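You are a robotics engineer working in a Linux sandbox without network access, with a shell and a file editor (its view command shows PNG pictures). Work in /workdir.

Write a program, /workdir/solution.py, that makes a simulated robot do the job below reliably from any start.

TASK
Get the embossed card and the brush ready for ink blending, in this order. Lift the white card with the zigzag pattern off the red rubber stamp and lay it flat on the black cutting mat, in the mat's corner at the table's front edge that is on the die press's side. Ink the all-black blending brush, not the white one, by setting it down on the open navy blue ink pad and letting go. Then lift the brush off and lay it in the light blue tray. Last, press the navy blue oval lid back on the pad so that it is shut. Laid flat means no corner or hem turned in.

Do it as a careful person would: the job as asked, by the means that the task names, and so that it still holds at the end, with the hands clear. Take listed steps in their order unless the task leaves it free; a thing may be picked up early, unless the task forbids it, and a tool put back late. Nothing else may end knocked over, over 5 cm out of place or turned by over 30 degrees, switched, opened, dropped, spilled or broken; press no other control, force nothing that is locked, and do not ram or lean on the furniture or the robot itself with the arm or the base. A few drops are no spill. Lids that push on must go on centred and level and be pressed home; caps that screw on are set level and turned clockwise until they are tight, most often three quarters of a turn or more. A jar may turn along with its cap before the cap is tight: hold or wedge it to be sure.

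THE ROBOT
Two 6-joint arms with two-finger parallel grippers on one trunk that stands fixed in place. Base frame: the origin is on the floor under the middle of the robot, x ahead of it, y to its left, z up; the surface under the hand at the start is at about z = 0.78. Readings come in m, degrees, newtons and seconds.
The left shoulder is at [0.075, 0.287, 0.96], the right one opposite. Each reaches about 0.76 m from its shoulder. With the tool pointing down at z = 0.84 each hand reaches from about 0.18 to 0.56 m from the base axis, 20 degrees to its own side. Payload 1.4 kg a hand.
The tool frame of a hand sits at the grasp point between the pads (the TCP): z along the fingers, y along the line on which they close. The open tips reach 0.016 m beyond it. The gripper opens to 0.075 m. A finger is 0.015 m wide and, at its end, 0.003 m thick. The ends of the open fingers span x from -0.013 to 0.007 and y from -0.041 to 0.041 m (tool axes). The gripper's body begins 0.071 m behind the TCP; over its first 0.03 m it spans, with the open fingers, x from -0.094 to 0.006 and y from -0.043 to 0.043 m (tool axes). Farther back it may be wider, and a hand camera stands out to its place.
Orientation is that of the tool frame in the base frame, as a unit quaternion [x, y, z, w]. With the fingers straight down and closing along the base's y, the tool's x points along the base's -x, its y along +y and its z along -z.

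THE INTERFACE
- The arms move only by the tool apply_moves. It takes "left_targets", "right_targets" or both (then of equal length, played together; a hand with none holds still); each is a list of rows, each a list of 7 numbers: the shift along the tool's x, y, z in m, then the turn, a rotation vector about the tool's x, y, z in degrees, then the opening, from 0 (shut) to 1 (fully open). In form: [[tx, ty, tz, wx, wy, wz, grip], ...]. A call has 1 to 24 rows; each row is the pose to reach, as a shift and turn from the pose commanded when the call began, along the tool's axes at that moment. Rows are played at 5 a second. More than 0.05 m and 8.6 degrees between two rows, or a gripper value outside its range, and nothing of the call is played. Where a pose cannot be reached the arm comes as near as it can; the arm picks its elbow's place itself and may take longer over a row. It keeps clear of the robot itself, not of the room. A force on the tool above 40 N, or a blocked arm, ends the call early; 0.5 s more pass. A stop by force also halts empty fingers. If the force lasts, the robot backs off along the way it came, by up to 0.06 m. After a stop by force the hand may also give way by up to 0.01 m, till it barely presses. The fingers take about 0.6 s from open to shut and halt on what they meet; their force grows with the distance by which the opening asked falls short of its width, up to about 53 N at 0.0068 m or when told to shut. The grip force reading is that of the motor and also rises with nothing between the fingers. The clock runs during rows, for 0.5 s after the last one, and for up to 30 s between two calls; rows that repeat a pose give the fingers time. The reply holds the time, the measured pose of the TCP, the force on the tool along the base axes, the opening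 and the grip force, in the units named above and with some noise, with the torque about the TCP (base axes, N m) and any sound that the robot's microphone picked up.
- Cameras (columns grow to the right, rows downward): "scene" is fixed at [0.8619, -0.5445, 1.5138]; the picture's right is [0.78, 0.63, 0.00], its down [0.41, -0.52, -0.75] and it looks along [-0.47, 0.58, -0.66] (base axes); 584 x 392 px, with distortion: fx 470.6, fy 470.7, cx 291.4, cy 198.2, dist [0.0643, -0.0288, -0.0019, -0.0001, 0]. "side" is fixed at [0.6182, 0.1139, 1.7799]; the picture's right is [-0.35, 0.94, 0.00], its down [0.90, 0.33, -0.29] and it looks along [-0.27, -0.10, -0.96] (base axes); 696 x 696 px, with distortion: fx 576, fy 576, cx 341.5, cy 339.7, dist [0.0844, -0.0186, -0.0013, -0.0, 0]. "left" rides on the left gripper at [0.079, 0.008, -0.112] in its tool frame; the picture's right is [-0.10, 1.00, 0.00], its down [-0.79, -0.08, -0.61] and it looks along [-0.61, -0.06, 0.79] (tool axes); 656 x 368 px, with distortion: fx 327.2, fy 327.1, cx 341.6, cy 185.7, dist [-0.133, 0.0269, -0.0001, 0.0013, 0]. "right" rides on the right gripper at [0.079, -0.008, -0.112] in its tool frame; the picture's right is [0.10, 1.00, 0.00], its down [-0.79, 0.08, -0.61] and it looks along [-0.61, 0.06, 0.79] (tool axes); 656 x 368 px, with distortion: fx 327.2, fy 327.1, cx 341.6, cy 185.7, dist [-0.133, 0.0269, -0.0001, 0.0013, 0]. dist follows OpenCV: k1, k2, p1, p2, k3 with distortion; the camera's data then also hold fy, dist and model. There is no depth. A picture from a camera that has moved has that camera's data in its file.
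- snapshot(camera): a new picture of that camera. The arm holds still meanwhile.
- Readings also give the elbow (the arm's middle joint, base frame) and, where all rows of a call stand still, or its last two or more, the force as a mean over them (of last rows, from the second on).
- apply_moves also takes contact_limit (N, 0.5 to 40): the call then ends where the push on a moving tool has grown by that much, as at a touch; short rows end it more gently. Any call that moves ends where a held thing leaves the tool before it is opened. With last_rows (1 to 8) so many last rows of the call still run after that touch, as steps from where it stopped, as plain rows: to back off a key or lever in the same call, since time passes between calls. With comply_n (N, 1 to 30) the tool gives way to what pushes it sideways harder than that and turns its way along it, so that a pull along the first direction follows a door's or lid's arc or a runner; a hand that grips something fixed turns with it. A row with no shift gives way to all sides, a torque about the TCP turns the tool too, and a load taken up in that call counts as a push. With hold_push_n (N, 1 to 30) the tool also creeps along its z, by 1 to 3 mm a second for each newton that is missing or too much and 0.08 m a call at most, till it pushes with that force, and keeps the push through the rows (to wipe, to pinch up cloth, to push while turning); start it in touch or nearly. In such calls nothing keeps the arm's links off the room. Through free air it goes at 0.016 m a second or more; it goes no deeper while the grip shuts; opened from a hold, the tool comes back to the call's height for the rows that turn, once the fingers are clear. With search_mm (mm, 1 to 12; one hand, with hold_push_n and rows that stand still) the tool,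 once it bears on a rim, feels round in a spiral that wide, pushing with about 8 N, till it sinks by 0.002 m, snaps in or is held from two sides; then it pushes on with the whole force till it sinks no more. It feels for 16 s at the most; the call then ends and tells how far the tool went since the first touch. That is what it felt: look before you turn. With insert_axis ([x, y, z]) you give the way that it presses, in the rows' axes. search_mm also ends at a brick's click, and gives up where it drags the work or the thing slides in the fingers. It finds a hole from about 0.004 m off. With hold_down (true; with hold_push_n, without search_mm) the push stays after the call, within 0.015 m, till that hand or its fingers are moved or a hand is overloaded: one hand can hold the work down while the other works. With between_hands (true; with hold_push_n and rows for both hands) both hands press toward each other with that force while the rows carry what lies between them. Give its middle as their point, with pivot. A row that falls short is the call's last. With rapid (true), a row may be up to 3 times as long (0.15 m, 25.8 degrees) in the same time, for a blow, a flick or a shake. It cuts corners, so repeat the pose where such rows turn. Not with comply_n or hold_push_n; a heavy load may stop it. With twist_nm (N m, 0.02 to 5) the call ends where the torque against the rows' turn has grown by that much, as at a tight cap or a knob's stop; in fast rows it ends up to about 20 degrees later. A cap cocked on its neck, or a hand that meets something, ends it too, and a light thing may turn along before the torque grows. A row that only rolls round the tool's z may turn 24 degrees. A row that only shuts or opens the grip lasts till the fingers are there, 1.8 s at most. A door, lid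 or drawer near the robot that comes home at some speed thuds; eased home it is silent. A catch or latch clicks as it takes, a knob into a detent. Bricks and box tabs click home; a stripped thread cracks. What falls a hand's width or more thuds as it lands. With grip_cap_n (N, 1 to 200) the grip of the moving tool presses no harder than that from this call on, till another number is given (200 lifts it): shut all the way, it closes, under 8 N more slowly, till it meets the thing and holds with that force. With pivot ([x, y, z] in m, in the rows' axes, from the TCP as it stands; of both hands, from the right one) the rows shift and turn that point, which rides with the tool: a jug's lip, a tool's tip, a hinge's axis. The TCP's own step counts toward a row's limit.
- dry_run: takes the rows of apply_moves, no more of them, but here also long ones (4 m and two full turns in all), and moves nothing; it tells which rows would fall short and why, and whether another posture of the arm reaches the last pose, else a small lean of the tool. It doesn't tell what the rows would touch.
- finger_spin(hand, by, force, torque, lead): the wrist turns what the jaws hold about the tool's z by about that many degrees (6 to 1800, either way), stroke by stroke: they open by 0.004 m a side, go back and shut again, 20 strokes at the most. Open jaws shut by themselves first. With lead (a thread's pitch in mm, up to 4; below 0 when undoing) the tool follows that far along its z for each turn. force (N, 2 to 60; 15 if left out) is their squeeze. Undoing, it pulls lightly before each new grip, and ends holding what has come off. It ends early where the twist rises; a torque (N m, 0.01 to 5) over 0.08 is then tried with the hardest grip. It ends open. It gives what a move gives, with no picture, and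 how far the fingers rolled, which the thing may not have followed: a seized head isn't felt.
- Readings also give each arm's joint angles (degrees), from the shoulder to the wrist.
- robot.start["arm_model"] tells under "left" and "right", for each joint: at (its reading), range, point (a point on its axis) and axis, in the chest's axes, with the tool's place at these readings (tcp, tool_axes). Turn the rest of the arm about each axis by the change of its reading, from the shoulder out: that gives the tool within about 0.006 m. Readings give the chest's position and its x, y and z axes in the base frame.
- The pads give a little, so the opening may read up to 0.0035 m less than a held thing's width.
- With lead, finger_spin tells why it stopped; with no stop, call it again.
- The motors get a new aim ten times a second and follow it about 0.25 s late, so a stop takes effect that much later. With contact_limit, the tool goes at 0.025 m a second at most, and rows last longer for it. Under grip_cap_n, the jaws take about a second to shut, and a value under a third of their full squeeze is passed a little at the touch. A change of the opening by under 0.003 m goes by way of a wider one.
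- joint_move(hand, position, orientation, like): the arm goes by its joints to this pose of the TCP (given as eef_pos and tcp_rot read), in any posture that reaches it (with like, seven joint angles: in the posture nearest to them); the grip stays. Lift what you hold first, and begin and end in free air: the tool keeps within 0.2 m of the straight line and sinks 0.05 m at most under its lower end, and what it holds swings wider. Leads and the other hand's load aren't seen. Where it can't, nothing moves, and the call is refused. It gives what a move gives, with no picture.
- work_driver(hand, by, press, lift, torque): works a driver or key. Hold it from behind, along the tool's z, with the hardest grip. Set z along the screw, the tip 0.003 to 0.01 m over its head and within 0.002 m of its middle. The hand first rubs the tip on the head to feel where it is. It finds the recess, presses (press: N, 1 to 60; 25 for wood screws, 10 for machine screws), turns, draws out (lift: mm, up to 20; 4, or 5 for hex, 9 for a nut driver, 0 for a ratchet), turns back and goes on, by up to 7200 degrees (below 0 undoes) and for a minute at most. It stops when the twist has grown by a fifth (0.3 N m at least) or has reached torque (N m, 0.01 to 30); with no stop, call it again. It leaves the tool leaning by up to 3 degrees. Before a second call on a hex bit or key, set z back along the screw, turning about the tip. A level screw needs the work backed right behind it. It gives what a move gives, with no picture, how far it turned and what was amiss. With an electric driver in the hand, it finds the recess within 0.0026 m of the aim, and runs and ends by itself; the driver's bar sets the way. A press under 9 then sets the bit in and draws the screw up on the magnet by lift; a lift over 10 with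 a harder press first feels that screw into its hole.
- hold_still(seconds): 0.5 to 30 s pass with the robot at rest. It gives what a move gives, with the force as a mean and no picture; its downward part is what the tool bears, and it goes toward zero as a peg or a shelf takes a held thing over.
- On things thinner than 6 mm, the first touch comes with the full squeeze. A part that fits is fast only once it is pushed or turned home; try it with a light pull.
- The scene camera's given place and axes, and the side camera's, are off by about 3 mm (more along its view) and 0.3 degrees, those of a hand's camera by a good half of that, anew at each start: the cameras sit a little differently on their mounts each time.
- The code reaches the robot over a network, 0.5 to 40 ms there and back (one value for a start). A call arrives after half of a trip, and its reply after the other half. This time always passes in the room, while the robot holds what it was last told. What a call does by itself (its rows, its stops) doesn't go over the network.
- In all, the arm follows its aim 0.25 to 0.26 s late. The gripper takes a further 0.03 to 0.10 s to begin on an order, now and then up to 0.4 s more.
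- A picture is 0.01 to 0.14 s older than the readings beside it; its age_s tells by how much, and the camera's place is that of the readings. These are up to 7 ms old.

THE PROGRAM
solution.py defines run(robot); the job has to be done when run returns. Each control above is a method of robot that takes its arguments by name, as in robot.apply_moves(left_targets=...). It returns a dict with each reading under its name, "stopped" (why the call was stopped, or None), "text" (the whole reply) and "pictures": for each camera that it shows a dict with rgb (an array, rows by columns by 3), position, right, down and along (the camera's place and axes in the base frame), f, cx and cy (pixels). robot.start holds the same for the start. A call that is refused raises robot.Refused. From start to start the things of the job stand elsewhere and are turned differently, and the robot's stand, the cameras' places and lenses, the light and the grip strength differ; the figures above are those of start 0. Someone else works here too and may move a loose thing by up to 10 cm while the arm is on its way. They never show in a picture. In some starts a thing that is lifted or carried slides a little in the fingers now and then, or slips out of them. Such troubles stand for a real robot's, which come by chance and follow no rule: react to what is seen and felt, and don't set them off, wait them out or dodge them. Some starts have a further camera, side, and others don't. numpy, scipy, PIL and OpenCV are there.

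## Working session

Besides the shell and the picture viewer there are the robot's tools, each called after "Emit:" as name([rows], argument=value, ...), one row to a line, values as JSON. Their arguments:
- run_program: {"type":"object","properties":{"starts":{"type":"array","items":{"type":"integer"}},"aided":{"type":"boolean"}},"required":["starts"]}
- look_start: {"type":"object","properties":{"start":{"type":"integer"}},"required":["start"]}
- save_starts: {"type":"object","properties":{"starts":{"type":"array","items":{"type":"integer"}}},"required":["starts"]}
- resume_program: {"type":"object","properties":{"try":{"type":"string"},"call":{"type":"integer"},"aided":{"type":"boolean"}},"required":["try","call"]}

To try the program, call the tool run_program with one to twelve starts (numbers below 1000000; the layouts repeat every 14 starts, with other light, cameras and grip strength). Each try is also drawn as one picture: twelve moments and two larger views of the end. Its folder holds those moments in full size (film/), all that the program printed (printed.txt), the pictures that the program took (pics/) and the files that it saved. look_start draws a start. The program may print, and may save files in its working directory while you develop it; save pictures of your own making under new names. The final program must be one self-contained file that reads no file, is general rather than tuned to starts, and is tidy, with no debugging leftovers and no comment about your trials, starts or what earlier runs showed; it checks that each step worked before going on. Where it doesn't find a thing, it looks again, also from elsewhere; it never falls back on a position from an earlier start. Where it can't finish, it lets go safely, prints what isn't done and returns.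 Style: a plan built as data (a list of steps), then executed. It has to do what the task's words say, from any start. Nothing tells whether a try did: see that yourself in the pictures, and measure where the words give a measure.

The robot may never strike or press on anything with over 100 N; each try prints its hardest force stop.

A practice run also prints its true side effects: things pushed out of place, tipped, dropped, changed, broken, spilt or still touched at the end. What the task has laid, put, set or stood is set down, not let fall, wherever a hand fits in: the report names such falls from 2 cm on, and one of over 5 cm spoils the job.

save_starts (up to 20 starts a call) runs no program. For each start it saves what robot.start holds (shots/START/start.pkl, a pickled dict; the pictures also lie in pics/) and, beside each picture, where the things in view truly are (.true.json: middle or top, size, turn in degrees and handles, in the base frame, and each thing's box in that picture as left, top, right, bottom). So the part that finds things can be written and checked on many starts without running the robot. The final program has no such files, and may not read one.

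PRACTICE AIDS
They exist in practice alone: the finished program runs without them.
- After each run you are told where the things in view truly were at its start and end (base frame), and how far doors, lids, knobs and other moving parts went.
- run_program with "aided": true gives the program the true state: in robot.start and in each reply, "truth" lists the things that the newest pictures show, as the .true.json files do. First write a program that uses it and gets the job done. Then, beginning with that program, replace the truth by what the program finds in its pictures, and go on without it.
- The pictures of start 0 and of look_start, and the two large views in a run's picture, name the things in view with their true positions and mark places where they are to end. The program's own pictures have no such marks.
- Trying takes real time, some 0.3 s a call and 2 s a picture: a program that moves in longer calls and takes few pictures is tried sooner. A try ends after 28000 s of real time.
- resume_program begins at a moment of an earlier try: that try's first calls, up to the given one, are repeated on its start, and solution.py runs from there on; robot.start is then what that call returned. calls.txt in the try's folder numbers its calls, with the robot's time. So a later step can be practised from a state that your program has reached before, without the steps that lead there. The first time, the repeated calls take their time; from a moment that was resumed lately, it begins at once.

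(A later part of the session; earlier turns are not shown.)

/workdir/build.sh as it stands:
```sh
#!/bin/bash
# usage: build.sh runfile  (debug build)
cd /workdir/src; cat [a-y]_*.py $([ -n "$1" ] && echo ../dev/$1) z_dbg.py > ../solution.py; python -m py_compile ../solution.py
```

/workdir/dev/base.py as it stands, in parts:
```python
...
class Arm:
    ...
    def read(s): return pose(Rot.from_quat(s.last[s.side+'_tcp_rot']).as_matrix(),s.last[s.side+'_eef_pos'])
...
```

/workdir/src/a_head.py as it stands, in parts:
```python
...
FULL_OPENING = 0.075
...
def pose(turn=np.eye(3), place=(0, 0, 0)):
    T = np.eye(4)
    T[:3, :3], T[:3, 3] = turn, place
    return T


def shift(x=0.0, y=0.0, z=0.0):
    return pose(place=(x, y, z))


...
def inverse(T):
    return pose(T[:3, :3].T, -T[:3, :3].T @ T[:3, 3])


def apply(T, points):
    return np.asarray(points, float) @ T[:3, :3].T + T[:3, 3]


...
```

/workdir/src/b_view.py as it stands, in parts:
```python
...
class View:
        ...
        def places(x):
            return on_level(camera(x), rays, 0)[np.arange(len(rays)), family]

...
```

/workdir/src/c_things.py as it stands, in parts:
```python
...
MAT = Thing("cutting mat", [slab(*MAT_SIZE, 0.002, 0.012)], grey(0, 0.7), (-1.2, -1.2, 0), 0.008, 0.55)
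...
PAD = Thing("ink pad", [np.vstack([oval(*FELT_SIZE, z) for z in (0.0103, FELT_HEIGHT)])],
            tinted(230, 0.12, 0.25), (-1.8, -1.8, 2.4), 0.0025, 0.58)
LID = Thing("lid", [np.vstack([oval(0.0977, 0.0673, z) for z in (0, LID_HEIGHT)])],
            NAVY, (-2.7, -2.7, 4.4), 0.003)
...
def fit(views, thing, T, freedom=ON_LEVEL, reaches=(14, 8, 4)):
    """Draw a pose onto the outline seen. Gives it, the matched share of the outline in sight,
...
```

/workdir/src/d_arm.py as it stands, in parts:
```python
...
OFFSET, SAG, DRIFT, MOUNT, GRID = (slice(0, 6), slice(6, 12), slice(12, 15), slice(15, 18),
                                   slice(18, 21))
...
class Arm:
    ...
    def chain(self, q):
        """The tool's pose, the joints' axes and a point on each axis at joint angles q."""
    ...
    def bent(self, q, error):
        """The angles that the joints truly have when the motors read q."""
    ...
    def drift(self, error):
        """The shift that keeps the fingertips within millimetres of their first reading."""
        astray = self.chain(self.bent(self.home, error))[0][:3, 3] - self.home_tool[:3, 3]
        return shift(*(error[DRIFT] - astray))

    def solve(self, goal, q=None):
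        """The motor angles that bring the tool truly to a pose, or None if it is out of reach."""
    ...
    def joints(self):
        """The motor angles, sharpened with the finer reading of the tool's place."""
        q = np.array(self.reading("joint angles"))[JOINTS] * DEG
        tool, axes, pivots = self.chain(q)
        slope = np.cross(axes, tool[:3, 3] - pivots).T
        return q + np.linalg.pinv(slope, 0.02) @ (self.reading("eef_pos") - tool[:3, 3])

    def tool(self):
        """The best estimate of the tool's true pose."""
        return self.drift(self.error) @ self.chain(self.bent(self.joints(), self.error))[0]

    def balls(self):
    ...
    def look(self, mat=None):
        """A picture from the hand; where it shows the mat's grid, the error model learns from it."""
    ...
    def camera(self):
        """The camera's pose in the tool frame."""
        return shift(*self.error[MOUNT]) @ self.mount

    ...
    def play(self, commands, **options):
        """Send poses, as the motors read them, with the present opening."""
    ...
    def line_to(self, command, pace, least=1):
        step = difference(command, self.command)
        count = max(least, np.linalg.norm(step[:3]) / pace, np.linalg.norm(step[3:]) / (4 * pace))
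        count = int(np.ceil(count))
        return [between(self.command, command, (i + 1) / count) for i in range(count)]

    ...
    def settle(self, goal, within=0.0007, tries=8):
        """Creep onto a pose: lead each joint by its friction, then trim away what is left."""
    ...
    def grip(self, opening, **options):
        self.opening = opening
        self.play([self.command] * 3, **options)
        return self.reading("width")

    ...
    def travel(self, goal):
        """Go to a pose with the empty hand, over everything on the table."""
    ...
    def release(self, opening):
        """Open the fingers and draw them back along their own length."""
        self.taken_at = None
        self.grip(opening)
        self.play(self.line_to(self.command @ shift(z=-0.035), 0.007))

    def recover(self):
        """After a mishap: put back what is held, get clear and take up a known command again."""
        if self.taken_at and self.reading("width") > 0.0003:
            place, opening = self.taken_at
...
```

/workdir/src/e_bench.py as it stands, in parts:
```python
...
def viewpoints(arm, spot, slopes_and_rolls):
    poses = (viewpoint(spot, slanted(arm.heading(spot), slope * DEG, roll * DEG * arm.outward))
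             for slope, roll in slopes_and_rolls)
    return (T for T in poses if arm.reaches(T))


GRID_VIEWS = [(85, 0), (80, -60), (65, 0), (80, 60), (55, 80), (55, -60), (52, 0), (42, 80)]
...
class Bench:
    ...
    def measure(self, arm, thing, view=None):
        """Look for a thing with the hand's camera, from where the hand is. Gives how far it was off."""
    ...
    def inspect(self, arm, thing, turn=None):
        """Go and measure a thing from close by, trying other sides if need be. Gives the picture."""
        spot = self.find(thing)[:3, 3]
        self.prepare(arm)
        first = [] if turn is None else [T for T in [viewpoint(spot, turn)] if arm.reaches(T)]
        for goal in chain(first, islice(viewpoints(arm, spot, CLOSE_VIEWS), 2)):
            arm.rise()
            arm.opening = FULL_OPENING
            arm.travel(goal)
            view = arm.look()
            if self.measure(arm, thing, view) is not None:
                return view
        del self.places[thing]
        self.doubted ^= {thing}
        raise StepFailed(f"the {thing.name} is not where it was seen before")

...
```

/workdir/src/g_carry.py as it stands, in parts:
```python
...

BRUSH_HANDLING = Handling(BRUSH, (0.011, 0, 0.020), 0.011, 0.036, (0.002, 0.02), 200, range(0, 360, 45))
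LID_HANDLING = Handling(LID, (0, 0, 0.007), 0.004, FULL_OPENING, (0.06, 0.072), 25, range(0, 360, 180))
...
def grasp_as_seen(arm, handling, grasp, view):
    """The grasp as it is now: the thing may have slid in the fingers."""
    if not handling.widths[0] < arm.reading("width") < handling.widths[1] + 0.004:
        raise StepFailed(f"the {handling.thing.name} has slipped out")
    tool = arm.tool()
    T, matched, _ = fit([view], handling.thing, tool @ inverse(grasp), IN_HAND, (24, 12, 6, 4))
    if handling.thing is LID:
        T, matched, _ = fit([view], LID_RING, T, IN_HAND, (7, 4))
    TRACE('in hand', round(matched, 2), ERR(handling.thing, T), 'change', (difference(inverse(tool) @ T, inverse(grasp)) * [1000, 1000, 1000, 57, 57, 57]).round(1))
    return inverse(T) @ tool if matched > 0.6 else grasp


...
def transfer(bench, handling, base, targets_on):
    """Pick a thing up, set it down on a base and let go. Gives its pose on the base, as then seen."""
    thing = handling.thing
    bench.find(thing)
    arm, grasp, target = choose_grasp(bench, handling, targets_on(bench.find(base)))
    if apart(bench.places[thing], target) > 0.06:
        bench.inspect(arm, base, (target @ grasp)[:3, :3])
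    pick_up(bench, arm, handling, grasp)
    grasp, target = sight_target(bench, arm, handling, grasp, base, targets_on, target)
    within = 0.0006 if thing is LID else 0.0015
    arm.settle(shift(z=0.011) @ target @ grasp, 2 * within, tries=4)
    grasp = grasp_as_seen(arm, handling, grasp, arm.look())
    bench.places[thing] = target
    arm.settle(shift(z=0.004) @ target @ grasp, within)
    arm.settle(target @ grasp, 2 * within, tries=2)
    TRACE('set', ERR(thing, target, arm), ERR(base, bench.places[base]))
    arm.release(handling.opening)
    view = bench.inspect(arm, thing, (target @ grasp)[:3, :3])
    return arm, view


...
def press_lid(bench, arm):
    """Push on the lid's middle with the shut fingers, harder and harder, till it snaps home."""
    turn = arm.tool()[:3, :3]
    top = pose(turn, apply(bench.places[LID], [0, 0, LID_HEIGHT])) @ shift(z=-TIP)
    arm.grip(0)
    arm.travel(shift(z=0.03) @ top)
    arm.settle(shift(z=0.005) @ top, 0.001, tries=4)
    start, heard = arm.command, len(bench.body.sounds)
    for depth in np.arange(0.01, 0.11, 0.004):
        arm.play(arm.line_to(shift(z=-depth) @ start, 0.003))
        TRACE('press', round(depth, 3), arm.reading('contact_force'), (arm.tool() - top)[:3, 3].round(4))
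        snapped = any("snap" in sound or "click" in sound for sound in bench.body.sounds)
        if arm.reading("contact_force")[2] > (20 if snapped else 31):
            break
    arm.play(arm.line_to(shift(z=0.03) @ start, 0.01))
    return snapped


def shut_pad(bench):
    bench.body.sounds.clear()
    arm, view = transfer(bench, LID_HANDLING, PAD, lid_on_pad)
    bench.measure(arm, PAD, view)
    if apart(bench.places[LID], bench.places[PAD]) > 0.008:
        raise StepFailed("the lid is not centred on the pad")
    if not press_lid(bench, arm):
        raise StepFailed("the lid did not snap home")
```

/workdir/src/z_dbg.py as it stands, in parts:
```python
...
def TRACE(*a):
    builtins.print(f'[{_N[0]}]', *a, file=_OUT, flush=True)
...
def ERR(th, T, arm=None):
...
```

View /workdir/dev/t.png

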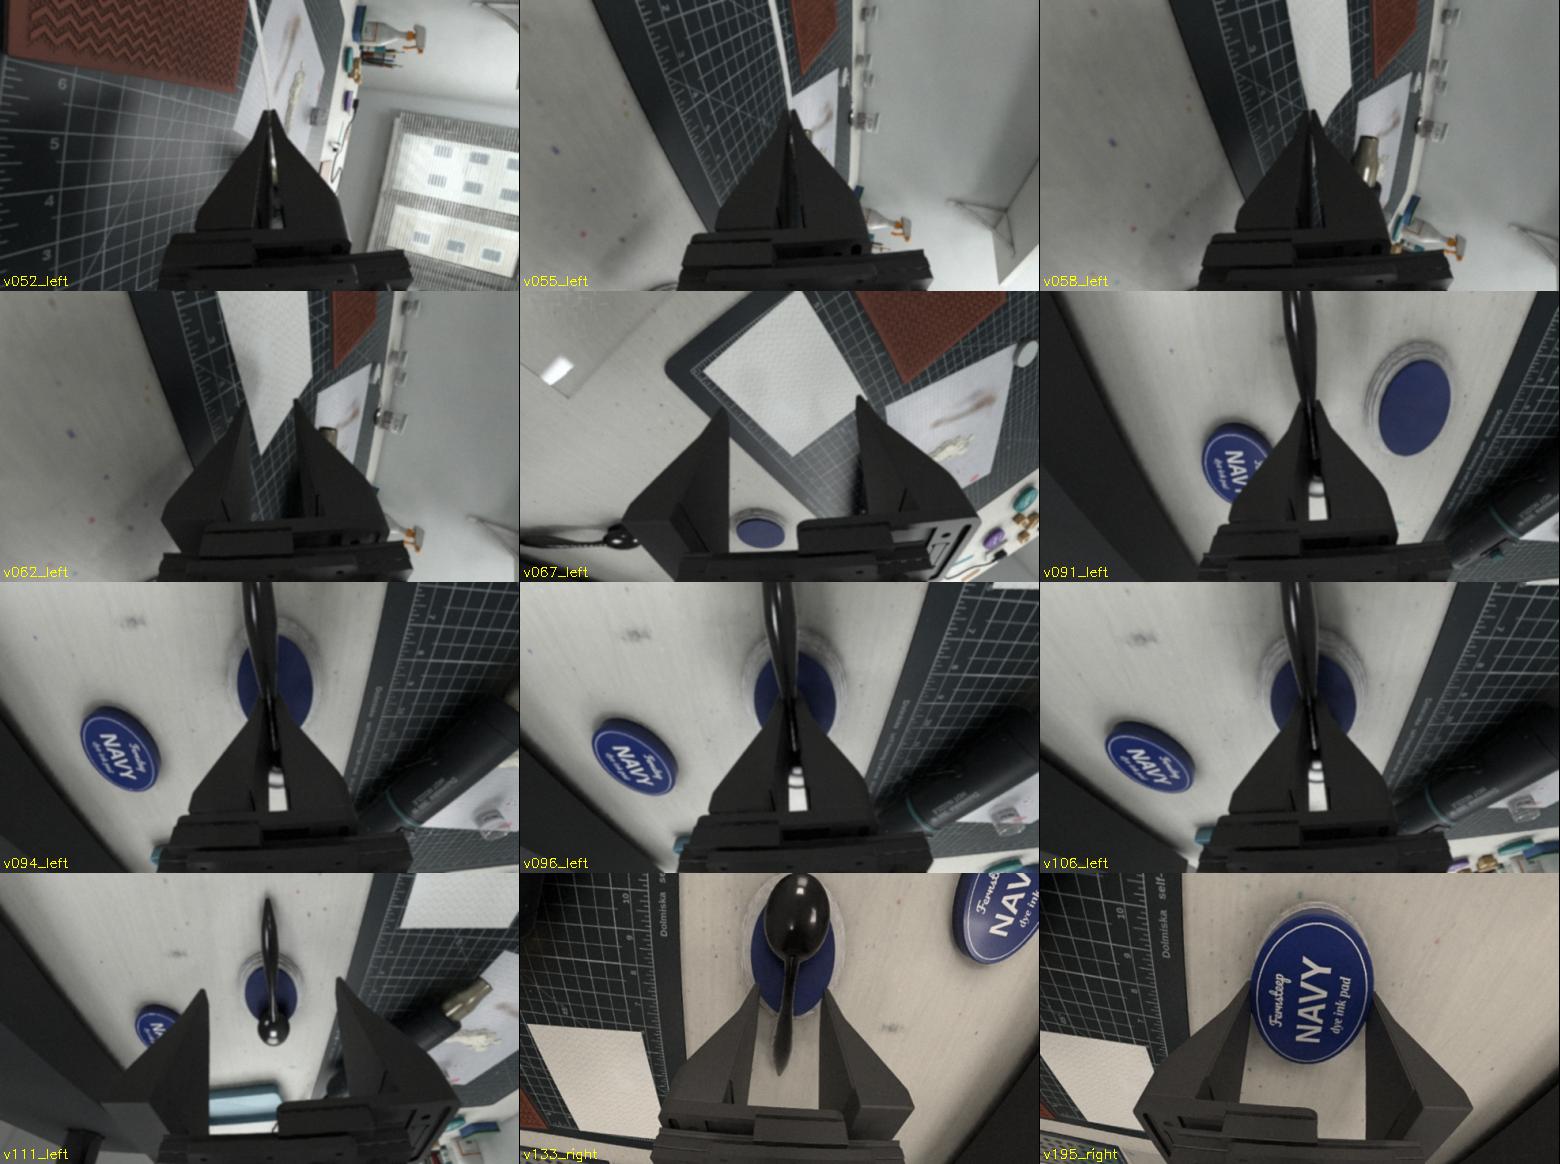

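```bash
cd /workdir/src; python - <<'E'
import re
def sub(f,a,b,n=1):
    s=open(f).read(); assert s.count(a)>=1,(f,a); open(f,'w').write(s.replace(a,b))
sub('d_arm.py','''    def tool(self):
        """The best estimate of the tool's true pose."""
        return self.drift(self.error) @ self.chain(self.bent(self.joints(), self.error))[0]
''','''    def tool(self, q=None):
        """The best estimate of the tool's true pose, now or at motor angles q."""
        q = self.joints() if q is None else q
        return self.drift(self.error) @ self.chain(self.bent(q, self.error))[0]
''')
sub('d_arm.py','''        self.grip(opening)
        self.play(self.line_to(self.command @ shift(z=-0.035), 0.007))
''','''        self.grip(opening)
        start = self.tool()
        for back in (0.012, 0.035):
            if self.solve(start @ shift(z=-back), self.joints()) is not None:
                self.settle(start @ shift(z=-back), tries=1)
''')
sub('e_bench.py','''        arm.opening = FULL_OPENING
        for goal in islice(viewpoints(arm, spot, GRID_VIEWS), 5):
            arm.travel(goal)
            arm.look(self.grid)
        self.calibrated.add(arm)
''','''        arm.opening, looks = FULL_OPENING, {}
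        for goal in islice(viewpoints(arm, spot, GRID_VIEWS), 5):
            arm.travel(goal)
            looks[arm.look(self.grid)] = arm.joints()
        for view, q in looks.items():
            view.pose = arm.tool(q) @ arm.camera()
        mat, matched, _ = fit(list(looks), MAT, self.places[MAT], reaches=(30, 12, 4))
        TRACE('mat by hand', round(matched, 2), ERR(MAT, mat))
        if matched > 0.5:       # the grid leaves a shift by whole squares open; the mat's edges settle it
            arm.error[DRIFT] += spot - apply(mat @ inverse(self.places[MAT]), spot)
        self.calibrated.add(arm)
''')
sub('g_carry.py','matched > 0.6 else grasp','matched > 0.8 else grasp')
sub('g_carry.py','(0.011, 0, 0.020), 0.011,','(0.011, 0, 0.020), 0.010,')
sub('g_carry.py','''    """Pick a thing up, set it down on a base and let go. Gives its pose on the base, as then seen."""''','''    """Pick a thing up, set it down on a base and let go. Gives the arm and its picture of the result."""''')
sub('g_carry.py','start, heard = arm.command, len(bench.body.sounds)','start = arm.command')
sub('g_carry.py','(20 if snapped else 31)','(17 if snapped else 31)')
sub('g_carry.py','''    arm.play(arm.line_to(shift(z=0.03) @ start, 0.01))
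    return snapped''','''    arm.play(arm.line_to(shift(z=0.03) @ start, 0.01))
    TRACE('pressed', ERR(LID, bench.places[LID], arm), ERR(PAD, bench.places[PAD]))
    return snapped''')
sub('g_carry.py','''    arm, view = transfer(bench, LID_HANDLING, PAD, lid_on_pad)
    bench.measure(arm, PAD, view)
''','''    arm, _ = transfer(bench, LID_HANDLING, PAD, lid_on_pad)
''')
E
cd ..; ./build.sh
```

```text
(no output)
```

Emit:
run_program(starts=[0,3,8,10,2,4], aided=true)

```text
start 0: the program ran to its end; ended at 477 s after 382 calls; force stops 0; side effects: none; picture: runs/014_start0/film.png
truly, at the start (base frame, m): zigzag card middle [0.742, 0.069, 0.789], its own corners [[0.654, 0.069, 0.789], [0.72, -0.016, 0.788], [0.831, 0.07, 0.789], [0.764, 0.155, 0.789]], 100% lying open; near left corner of the cutting mat top [0.555, 0.105, 0.782], turned -90.0 degrees; blending brush middle [0.287, 0.129, 0.792], turned 76.0 degrees; ink pad middle [0.389, -0.036, 0.787], turned -116.0 degrees; powder tray top [0.257, -0.319, 0.783], turned -98.0 degrees; ink pad lid middle [0.26, -0.1, 0.786], turned -90.0 degrees; heat tool switch middle [0.517, -0.178, 0.838], slid to 0.0 (shut 0.0, open 0.01); powder tray middle [0.257, -0.319, 0.791], turned -98.0 degrees; heat tool middle [0.546, -0.122, 0.808], turned 62.0 degrees; heat tool stand middle [0.543, -0.129, 0.793], turned to -0.0 degrees (shut 0.0, open 80.0); clear press plate middle [0.485, 0.318, 0.781], turned -88.0 degrees; opal powder jar middle [0.675, -0.218, 0.799], turned -152.0 degrees
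truly, at the end (base frame, m): zigzag card middle [0.557, 0.104, 0.783], its own corners [[0.507, 0.032, 0.783], [0.614, 0.037, 0.783], [0.607, 0.177, 0.783], [0.499, 0.171, 0.783]], 100% lying open; near left corner of the cutting mat top [0.555, 0.105, 0.782], turned -90.0 degrees; blending brush middle [0.259, -0.319, 0.796], turned 110.0 degrees; ink pad middle [0.384, -0.039, 0.787], turned -114.0 degrees; powder tray top [0.257, -0.319, 0.783], turned -98.0 degrees; powder tray middle [0.257, -0.319, 0.791], turned -98.0 degrees; heatproof tile middle [0.508, -0.505, 0.783], turned -90.0 degrees; clear press plate middle [0.485, 0.318, 0.781], turned -88.0 degrees; card offcut middle [0.54, 0.448, 0.78], its own corners [[0.491, 0.448, 0.78], [0.497, 0.425, 0.78], [0.589, 0.448, 0.78], [0.583, 0.471, 0.78]], 100% lying open; heat tool cord middle [0.495, -0.691, 0.785]
truly, parts that move: heat tool switch slides from 0 (shut) to 10 (open) mm: 0 at the start, 0 to 0 on the way, 0 at the end; heat tool stand turns from 0 (shut) to 80 (open) degrees: -0 at the start, -0 to -0 on the way, -0 at the end; press bed slides from 0 (shut) to 270 (open) mm: 0 at the start, 0 to 0 on the way, 0 at the end; die press crank turns from 0 (shut) to 1432 (open) degrees: 0 at the start, 0 to 0 on the way, 0 at the end
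Trying to lay the brush in the tray: the right arm cannot reach [ 0.393 -0.011  0.851]
Trying to press the lid on the ink pad: the lid did not snap home
Trying to press the lid on the ink pad: the lid did not snap home
Trying to press the lid on the ink pad: the ink pad is not to be seen past the hand
Trying to press the lid on the ink pad: the ink pad is not where it was seen before
Trying to press the lid on the ink pad: the left arm cannot reach [0.35 0.3  0.99]
Trying to press the lid on the ink pad: the left arm cannot reach [0.35 0.3  0.99]
Trying to press the lid on the ink pad: the left arm cannot reach [0.35 0.3  0.99]
Trying to press the lid on the ink pad: the left arm cannot reach [0.35 0.3  0.99]
Not done: press the lid on the ink pad

start 3: the program ran to its end; ended at 282 s after 225 calls; force stops 0; side effects: none; picture: runs/014_start3/film.png
truly, at the start (base frame, m): zigzag card middle [0.742, 0.069, 0.789], its own corners [[0.654, 0.069, 0.789], [0.72, -0.016, 0.788], [0.831, 0.07, 0.789], [0.764, 0.155, 0.789]], 100% lying open; near left corner of the cutting mat top [0.555, 0.105, 0.782], turned -90.0 degrees; blending brush middle [0.289, 0.082, 0.792], turned 49.0 degrees; ink pad middle [0.385, -0.067, 0.787], turned -98.0 degrees; powder tray top [0.29, -0.309, 0.783], turned 79.0 degrees; ink pad lid middle [0.26, -0.1, 0.786], turned -90.0 degrees; powder tray middle [0.29, -0.309, 0.791], turned 79.0 degrees; heat tool switch middle [0.517, -0.178, 0.838], slid to 0.0 (shut 0.0, open 0.01); heat tool middle [0.546, -0.122, 0.808], turned 62.0 degrees; heat tool stand middle [0.543, -0.129, 0.793], turned to -0.0 degrees (shut 0.0, open 80.0); clear press plate middle [0.485, 0.318, 0.781], turned -88.0 degrees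; opal powder jar middle [0.675, -0.218, 0.799], turned -152.0 degrees; heatproof tile middle [0.508, -0.505, 0.783], turned -90.0 degrees
truly, at the end (base frame, m): zigzag card middle [0.557, 0.105, 0.783], its own corners [[0.51, 0.03, 0.784], [0.618, 0.04, 0.784], [0.604, 0.18, 0.783], [0.496, 0.169, 0.783]], 100% lying open; near left corner of the cutting mat top [0.556, 0.105, 0.782], turned -90.0 degrees; blending brush middle [0.289, -0.309, 0.796], turned 106.0 degrees; ink pad middle [0.385, -0.067, 0.787], turned -98.0 degrees; powder tray top [0.29, -0.309, 0.783], turned 79.0 degrees; powder tray middle [0.29, -0.309, 0.791], turned 79.0 degrees; heatproof tile middle [0.508, -0.505, 0.783], turned -90.0 degrees; clear press plate middle [0.485, 0.318, 0.781], turned -88.0 degrees; card offcut middle [0.54, 0.448, 0.78], its own corners [[0.491, 0.448, 0.78], [0.497, 0.425, 0.78], [0.589, 0.448, 0.78], [0.583, 0.471, 0.78]], 100% lying open; heat tool cord middle [0.495, -0.691, 0.785]
truly, parts that move: heat tool switch slides from 0 (shut) to 10 (open) mm: 0 at the start, 0 to 0 on the way, 0 at the end; heat tool stand turns from 0 (shut) to 80 (open) degrees: -0 at the start, -0 to -0 on the way, -0 at the end; die press crank turns from 0 (shut) to 1432 (open) degrees: 0 at the start, 0 to 0 on the way, 0 at the end; press bed slides from 0 (shut) to 270 (open) mm: 0 at the start, 0 to 0 on the way, 0 at the end
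All done.

start 8: the program ran to its end; ended at 557 s after 422 calls; force stops 0; side effects: none; picture: runs/014_start8/film.png
truly, at the start (base frame, m): zigzag card middle [0.792, 0.319, 0.789], its own corners [[0.704, 0.319, 0.789], [0.77, 0.234, 0.788], [0.881, 0.32, 0.789], [0.814, 0.405, 0.789]], 100% lying open; near left corner of the cutting mat top [0.605, 0.355, 0.782], turned -90.0 degrees; blending brush middle [0.421, 0.429, 0.792], turned -178.0 degrees; ink pad middle [0.457, 0.223, 0.787], turned -87.0 degrees; powder tray top [0.348, -0.106, 0.783], turned 60.0 degrees; heatproof tile middle [0.558, -0.255, 0.783], turned -90.0 degrees; powder tray middle [0.348, -0.106, 0.791], turned 60.0 degrees; heat tool cord middle [0.546, -0.441, 0.785]; blending brush middle [0.679, -0.298, 0.792], turned -94.0 degrees; ink pad lid middle [0.31, 0.15, 0.786], turned -90.0 degrees; card offcut middle [0.725, -0.45, 0.78], its own corners [[0.686, -0.42, 0.78], [0.677, -0.442, 0.78], [0.764, -0.48, 0.78], [0.773, -0.458, 0.78]], 100% lying open; clear press plate middle [0.535, 0.568, 0.781], turned -88.0 degrees; heat tool switch middle [0.567, 0.072, 0.838], slid to 0.0 (shut 0.0, open 0.01); heat tool middle [0.596, 0.128, 0.808], turned 62.0 degrees; heat tool stand middle [0.593, 0.121, 0.793], turned to -0.0 degrees (shut 0.0, open 80.0)
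truly, at the end (base frame, m): zigzag card middle [0.608, 0.353, 0.783], its own corners [[0.559, 0.279, 0.783], [0.667, 0.287, 0.783], [0.656, 0.427, 0.783], [0.548, 0.419, 0.783]], 100% lying open; near left corner of the cutting mat top [0.606, 0.355, 0.782], turned -90.0 degrees; blending brush middle [0.349, -0.107, 0.796], turned 33.0 degrees; ink pad middle [0.457, 0.224, 0.787], turned -87.0 degrees; powder tray top [0.348, -0.106, 0.783], turned 60.0 degrees; ink pad lid middle [0.457, 0.224, 0.792], turned -87.0 degrees; clear press plate middle [0.535, 0.568, 0.781], turned -88.0 degrees; heat tool cord middle [0.546, -0.441, 0.785]; powder tray middle [0.348, -0.106, 0.791], turned 60.0 degrees
truly, parts that move: heat tool switch slides from 0 (shut) to 10 (open) mm: 0 at the start, 0 to 0 on the way, 0 at the end; heat tool stand turns from 0 (shut) to 80 (open) degrees: -0 at the start, -0 to -0 on the way, -0 at the end
Trying to set the black brush down on the ink pad: the ink pad does not stay put
Trying to set the black brush down on the ink pad: the black brush is not under the hand
Trying to set the black brush down on the ink pad: the black brush is not where it was seen before
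Trying to set the black brush down on the ink pad: the ink pad does not stay put
Trying to set the black brush down on the ink pad: the black brush is not under the hand
Trying to set the black brush down on the ink pad: the black brush is not where it was seen before
Trying to set the black brush down on the ink pad: the black brush is not under the hand
All done.

start 10: the program ran to its end; ended at 307 s after 238 calls; force stops 0; side effects: none; picture: runs/014_start10/film.png
truly, at the start (base frame, m): zigzag card middle [0.547, 0.574, 0.789], its own corners [[0.484, 0.511, 0.789], [0.592, 0.498, 0.788], [0.609, 0.637, 0.789], [0.501, 0.65, 0.789]], 100% lying open; near left corner of the cutting mat top [0.389, 0.467, 0.782], turned -45.0 degrees; blending brush middle [0.279, 0.375, 0.792], turned -63.0 degrees; ink pad middle [0.382, 0.252, 0.787], turned -50.0 degrees; powder tray top [0.507, -0.076, 0.783], turned 71.0 degrees; ink pad lid middle [0.325, 0.113, 0.786], turned -45.0 degrees; clear press plate middle [0.189, 0.568, 0.781], turned -43.0 degrees; powder tray middle [0.507, -0.076, 0.791], turned 71.0 degrees; heat tool middle [0.543, 0.3, 0.808], turned 107.0 degrees; heat tool stand middle [0.546, 0.293, 0.793], turned to -0.0 degrees (shut 0.0, open 80.0); rubber background stamp middle [0.499, 0.6, 0.785], turned -38.0 degrees; die storage board middle [0.325, 0.696, 0.781], turned -47.0 degrees; lattice cover die middle [0.327, 0.697, 0.782], turned -49.0 degrees; heat tool switch middle [0.562, 0.24, 0.838], slid to 0.0 (shut 0.0, open 0.01); card offcut middle [0.136, 0.699, 0.78], its own corners [[0.101, 0.664, 0.78], [0.122, 0.652, 0.78], [0.171, 0.733, 0.78], [0.15, 0.746, 0.78]], 100% lying open; cutting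 mat middle [0.642, 0.427, 0.781], turned -45.0 degrees
truly, at the end (base frame, m): zigzag card middle [0.384, 0.466, 0.783], its own corners [[0.405, 0.38, 0.783], [0.473, 0.464, 0.783], [0.364, 0.552, 0.783], [0.296, 0.468, 0.783]], 100% lying open; near left corner of the cutting mat top [0.389, 0.467, 0.782], turned -45.0 degrees; blending brush middle [0.509, -0.08, 0.796], turned 44.0 degrees; ink pad middle [0.382, 0.253, 0.787], turned -50.0 degrees; powder tray top [0.506, -0.075, 0.783], turned 71.0 degrees; clear press plate middle [0.189, 0.568, 0.781], turned -43.0 degrees; card offcut middle [0.136, 0.699, 0.78], its own corners [[0.101, 0.664, 0.78], [0.122, 0.652, 0.78], [0.171, 0.733, 0.78], [0.15, 0.746, 0.78]], 100% lying open; die storage board middle [0.325, 0.696, 0.781], turned -47.0 degrees; lattice cover die middle [0.327, 0.697, 0.782], turned -49.0 degrees; ink pad lid middle [0.382, 0.253, 0.792], turned -50.0 degrees; rubber background stamp middle [0.499, 0.6, 0.785], turned -39.0 degrees; die press crank middle [0.264, 0.853, 0.915], turned to 0.0 degrees (shut 0.0, open 1432.0); heat tool middle [0.543, 0.3, 0.808], turned 107.0 degrees; press bed middle [0.06, 0.866, 0.825], slid to 0.0 (shut 0.0, open 0.27); heat tool stand middle [0.546, 0.293, 0.793], turned to -0.0 degrees (shut 0.0, open 80.0)
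truly, parts that move: heat tool stand turns from 0 (shut) to 80 (open) degrees: -0 at the start, -0 to -0 on the way, -0 at the end; heat tool switch slides from 0 (shut) to 10 (open) mm: 0 at the start, 0 to 0 on the way, 0 at the end; die press crank turns from 0 (shut) to 1432 (open) degrees: 0 at the start, 0 to 0 on the way, 0 at the end; press bed slides from 0 (shut) to 270 (open) mm: 0 at the start, 0 to 0 on the way, 0 at the end
All done.

start 2: the program ran to its end; ended at 220 s after 167 calls; force stops 0; side effects: brush black doesn't lie flat; picture: runs/014_start2/film.png
truly, at the start (base frame, m): zigzag card middle [0.742, 0.169, 0.789], its own corners [[0.654, 0.169, 0.789], [0.72, 0.084, 0.788], [0.831, 0.17, 0.789], [0.764, 0.255, 0.789]], 100% lying open; near left corner of the cutting mat top [0.555, 0.205, 0.782], turned -90.0 degrees; blending brush middle [0.294, 0.164, 0.792], turned -35.0 degrees; ink pad middle [0.386, 0.015, 0.787], turned -161.0 degrees; powder tray top [0.272, -0.265, 0.783], turned -99.0 degrees; ink pad lid middle [0.26, 0.0, 0.786], turned -90.0 degrees; powder tray middle [0.272, -0.265, 0.791], turned -99.0 degrees; heat tool switch middle [0.517, -0.078, 0.838], slid to 0.0 (shut 0.0, open 0.01); heat tool middle [0.546, -0.022, 0.808], turned 62.0 degrees; heat tool stand middle [0.543, -0.029, 0.793], turned to -0.0 degrees (shut 0.0, open 80.0); clear press plate middle [0.485, 0.418, 0.781], turned -88.0 degrees
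truly, at the end (base frame, m): zigzag card middle [0.556, 0.21, 0.783], its own corners [[0.508, 0.135, 0.783], [0.616, 0.145, 0.783], [0.603, 0.284, 0.783], [0.496, 0.274, 0.783]], 100% lying open; near left corner of the cutting mat top [0.556, 0.205, 0.782], turned -90.0 degrees; blending brush middle [0.359, 0.006, 0.802], turned 19.0 degrees; ink pad middle [0.386, 0.015, 0.787], turned -161.0 degrees; powder tray top [0.272, -0.265, 0.783], turned -99.0 degrees; powder tray middle [0.272, -0.265, 0.791], turned -99.0 degrees; clear press plate middle [0.485, 0.418, 0.781], turned -88.0 degrees; heatproof tile middle [0.508, -0.405, 0.783], turned -90.0 degrees; heat tool cord middle [0.495, -0.591, 0.785]; card offcut middle [0.54, 0.548, 0.78], its own corners [[0.491, 0.548, 0.78], [0.497, 0.525, 0.78], [0.589, 0.548, 0.78], [0.583, 0.571, 0.78]], 100% lying open
truly, parts that move: heat tool switch slides from 0 (shut) to 10 (open) mm: 0 at the start, 0 to 0 on the way, 0 at the end; heat tool stand turns from 0 (shut) to 80 (open) degrees: -0 at the start, -0 to -0 on the way, -0 at the end; press bed slides from 0 (shut) to 270 (open) mm: 0 at the start, 0 to 0 on the way, 0 at the end
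Trying to set the black brush down on the ink pad: the black brush is not where it was seen before
Trying to set the black brush down on the ink pad: the left arm cannot reach [0.35 0.3  0.99]
Trying to set the black brush down on the ink pad: the left arm cannot reach [0.35 0.3  0.99]
Trying to set the black brush down on the ink pad: the left arm cannot reach [0.35 0.3  0.99]
Trying to set the black brush down on the ink pad: the left arm cannot reach [0.35 0.3  0.99]
Trying to set the black brush down on the ink pad: the left arm cannot reach [0.35 0.3  0.99]
Trying to set the black brush down on the ink pad: the left arm cannot reach [0.35 0.3  0.99]
Trying to set the black brush down on the ink pad: the left arm cannot reach [0.35 0.3  0.99]
Not done: set the black brush down on the ink pad; lay the brush in the tray; press the lid on the ink pad

start 4: the program ran to its end; ended at 333 s after 248 calls; force stops 0; side effects: brush black doesn't lie flat; picture: runs/014_start4/film.png
truly, at the start (base frame, m): zigzag card middle [0.742, 0.069, 0.789], its own corners [[0.654, 0.069, 0.789], [0.72, -0.016, 0.788], [0.831, 0.07, 0.789], [0.764, 0.155, 0.789]], 100% lying open; near left corner of the cutting mat top [0.555, 0.105, 0.782], turned -90.0 degrees; blending brush middle [0.377, 0.118, 0.792], turned -15.0 degrees; ink pad middle [0.379, -0.069, 0.787], turned -16.0 degrees; powder tray top [0.302, -0.375, 0.783], turned 159.0 degrees; ink pad lid middle [0.26, -0.1, 0.786], turned -90.0 degrees; heat tool switch middle [0.517, -0.178, 0.838], slid to 0.0 (shut 0.0, open 0.01); powder tray middle [0.302, -0.375, 0.791], turned 159.0 degrees; heat tool middle [0.546, -0.122, 0.808], turned 62.0 degrees; heat tool stand middle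 [0.543, -0.129, 0.793], turned to -0.0 degrees (shut 0.0, open 80.0); clear press plate middle [0.485, 0.318, 0.781], turned -88.0 degrees; opal powder jar middle [0.675, -0.218, 0.799], turned -152.0 degrees; heatproof tile middle [0.508, -0.505, 0.783], turned -90.0 degrees
truly, at the end (base frame, m): zigzag card middle [0.555, 0.107, 0.783], its own corners [[0.505, 0.033, 0.783], [0.613, 0.04, 0.783], [0.605, 0.18, 0.783], [0.497, 0.173, 0.783]], 100% lying open; near left corner of the cutting mat top [0.556, 0.105, 0.782], turned -90.0 degrees; blending brush middle [0.35, -0.061, 0.802], turned -16.0 degrees; ink pad middle [0.379, -0.069, 0.787], turned -16.0 degrees; powder tray top [0.302, -0.375, 0.783], turned 159.0 degrees; powder tray middle [0.302, -0.375, 0.791], turned 159.0 degrees; heatproof tile middle [0.508, -0.505, 0.783], turned -90.0 degrees; clear press plate middle [0.485, 0.318, 0.781], turned -88.0 degrees; card offcut middle [0.54, 0.448, 0.78], its own corners [[0.491, 0.448, 0.78], [0.497, 0.425, 0.78], [0.589, 0.448, 0.78], [0.583, 0.471, 0.78]], 100% lying open; ink pad lid middle [0.26, -0.1, 0.786], turned -90.0 degrees; heat tool cord middle [0.495, -0.691, 0.785]
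truly, parts that move: heat tool switch slides from 0 (shut) to 10 (open) mm: 0 at the start, 0 to 0 on the way, 0 at the end; heat tool stand turns from 0 (shut) to 80 (open) degrees: -0 at the start, -0 to -0 on the way, -0 at the end; press bed slides from 0 (shut) to 270 (open) mm: 0 at the start, 0 to 0 on the way, 0 at the end; die press crank turns from 0 (shut) to 1432 (open) degrees: 0 at the start, 0 to 0 on the way, 0 at the end
Trying to set the black brush down on the ink pad: the black brush is not under the hand
Trying to lay the brush in the tray: the black brush is not under the hand
Trying to lay the brush in the tray: the black brush is not under the hand
Trying to lay the brush in the tray: the black brush is not under the hand
Trying to lay the brush in the tray: the black brush is not under the hand
Trying to lay the brush in the tray: the black brush is not under the hand
Trying to lay the brush in the tray: the black brush is not under the hand
Trying to lay the brush in the tray: the black brush is not under the hand
Trying to lay the brush in the tray: the black brush is not under the hand
Not done: lay the brush in the tray; press the lid on the ink pad
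```

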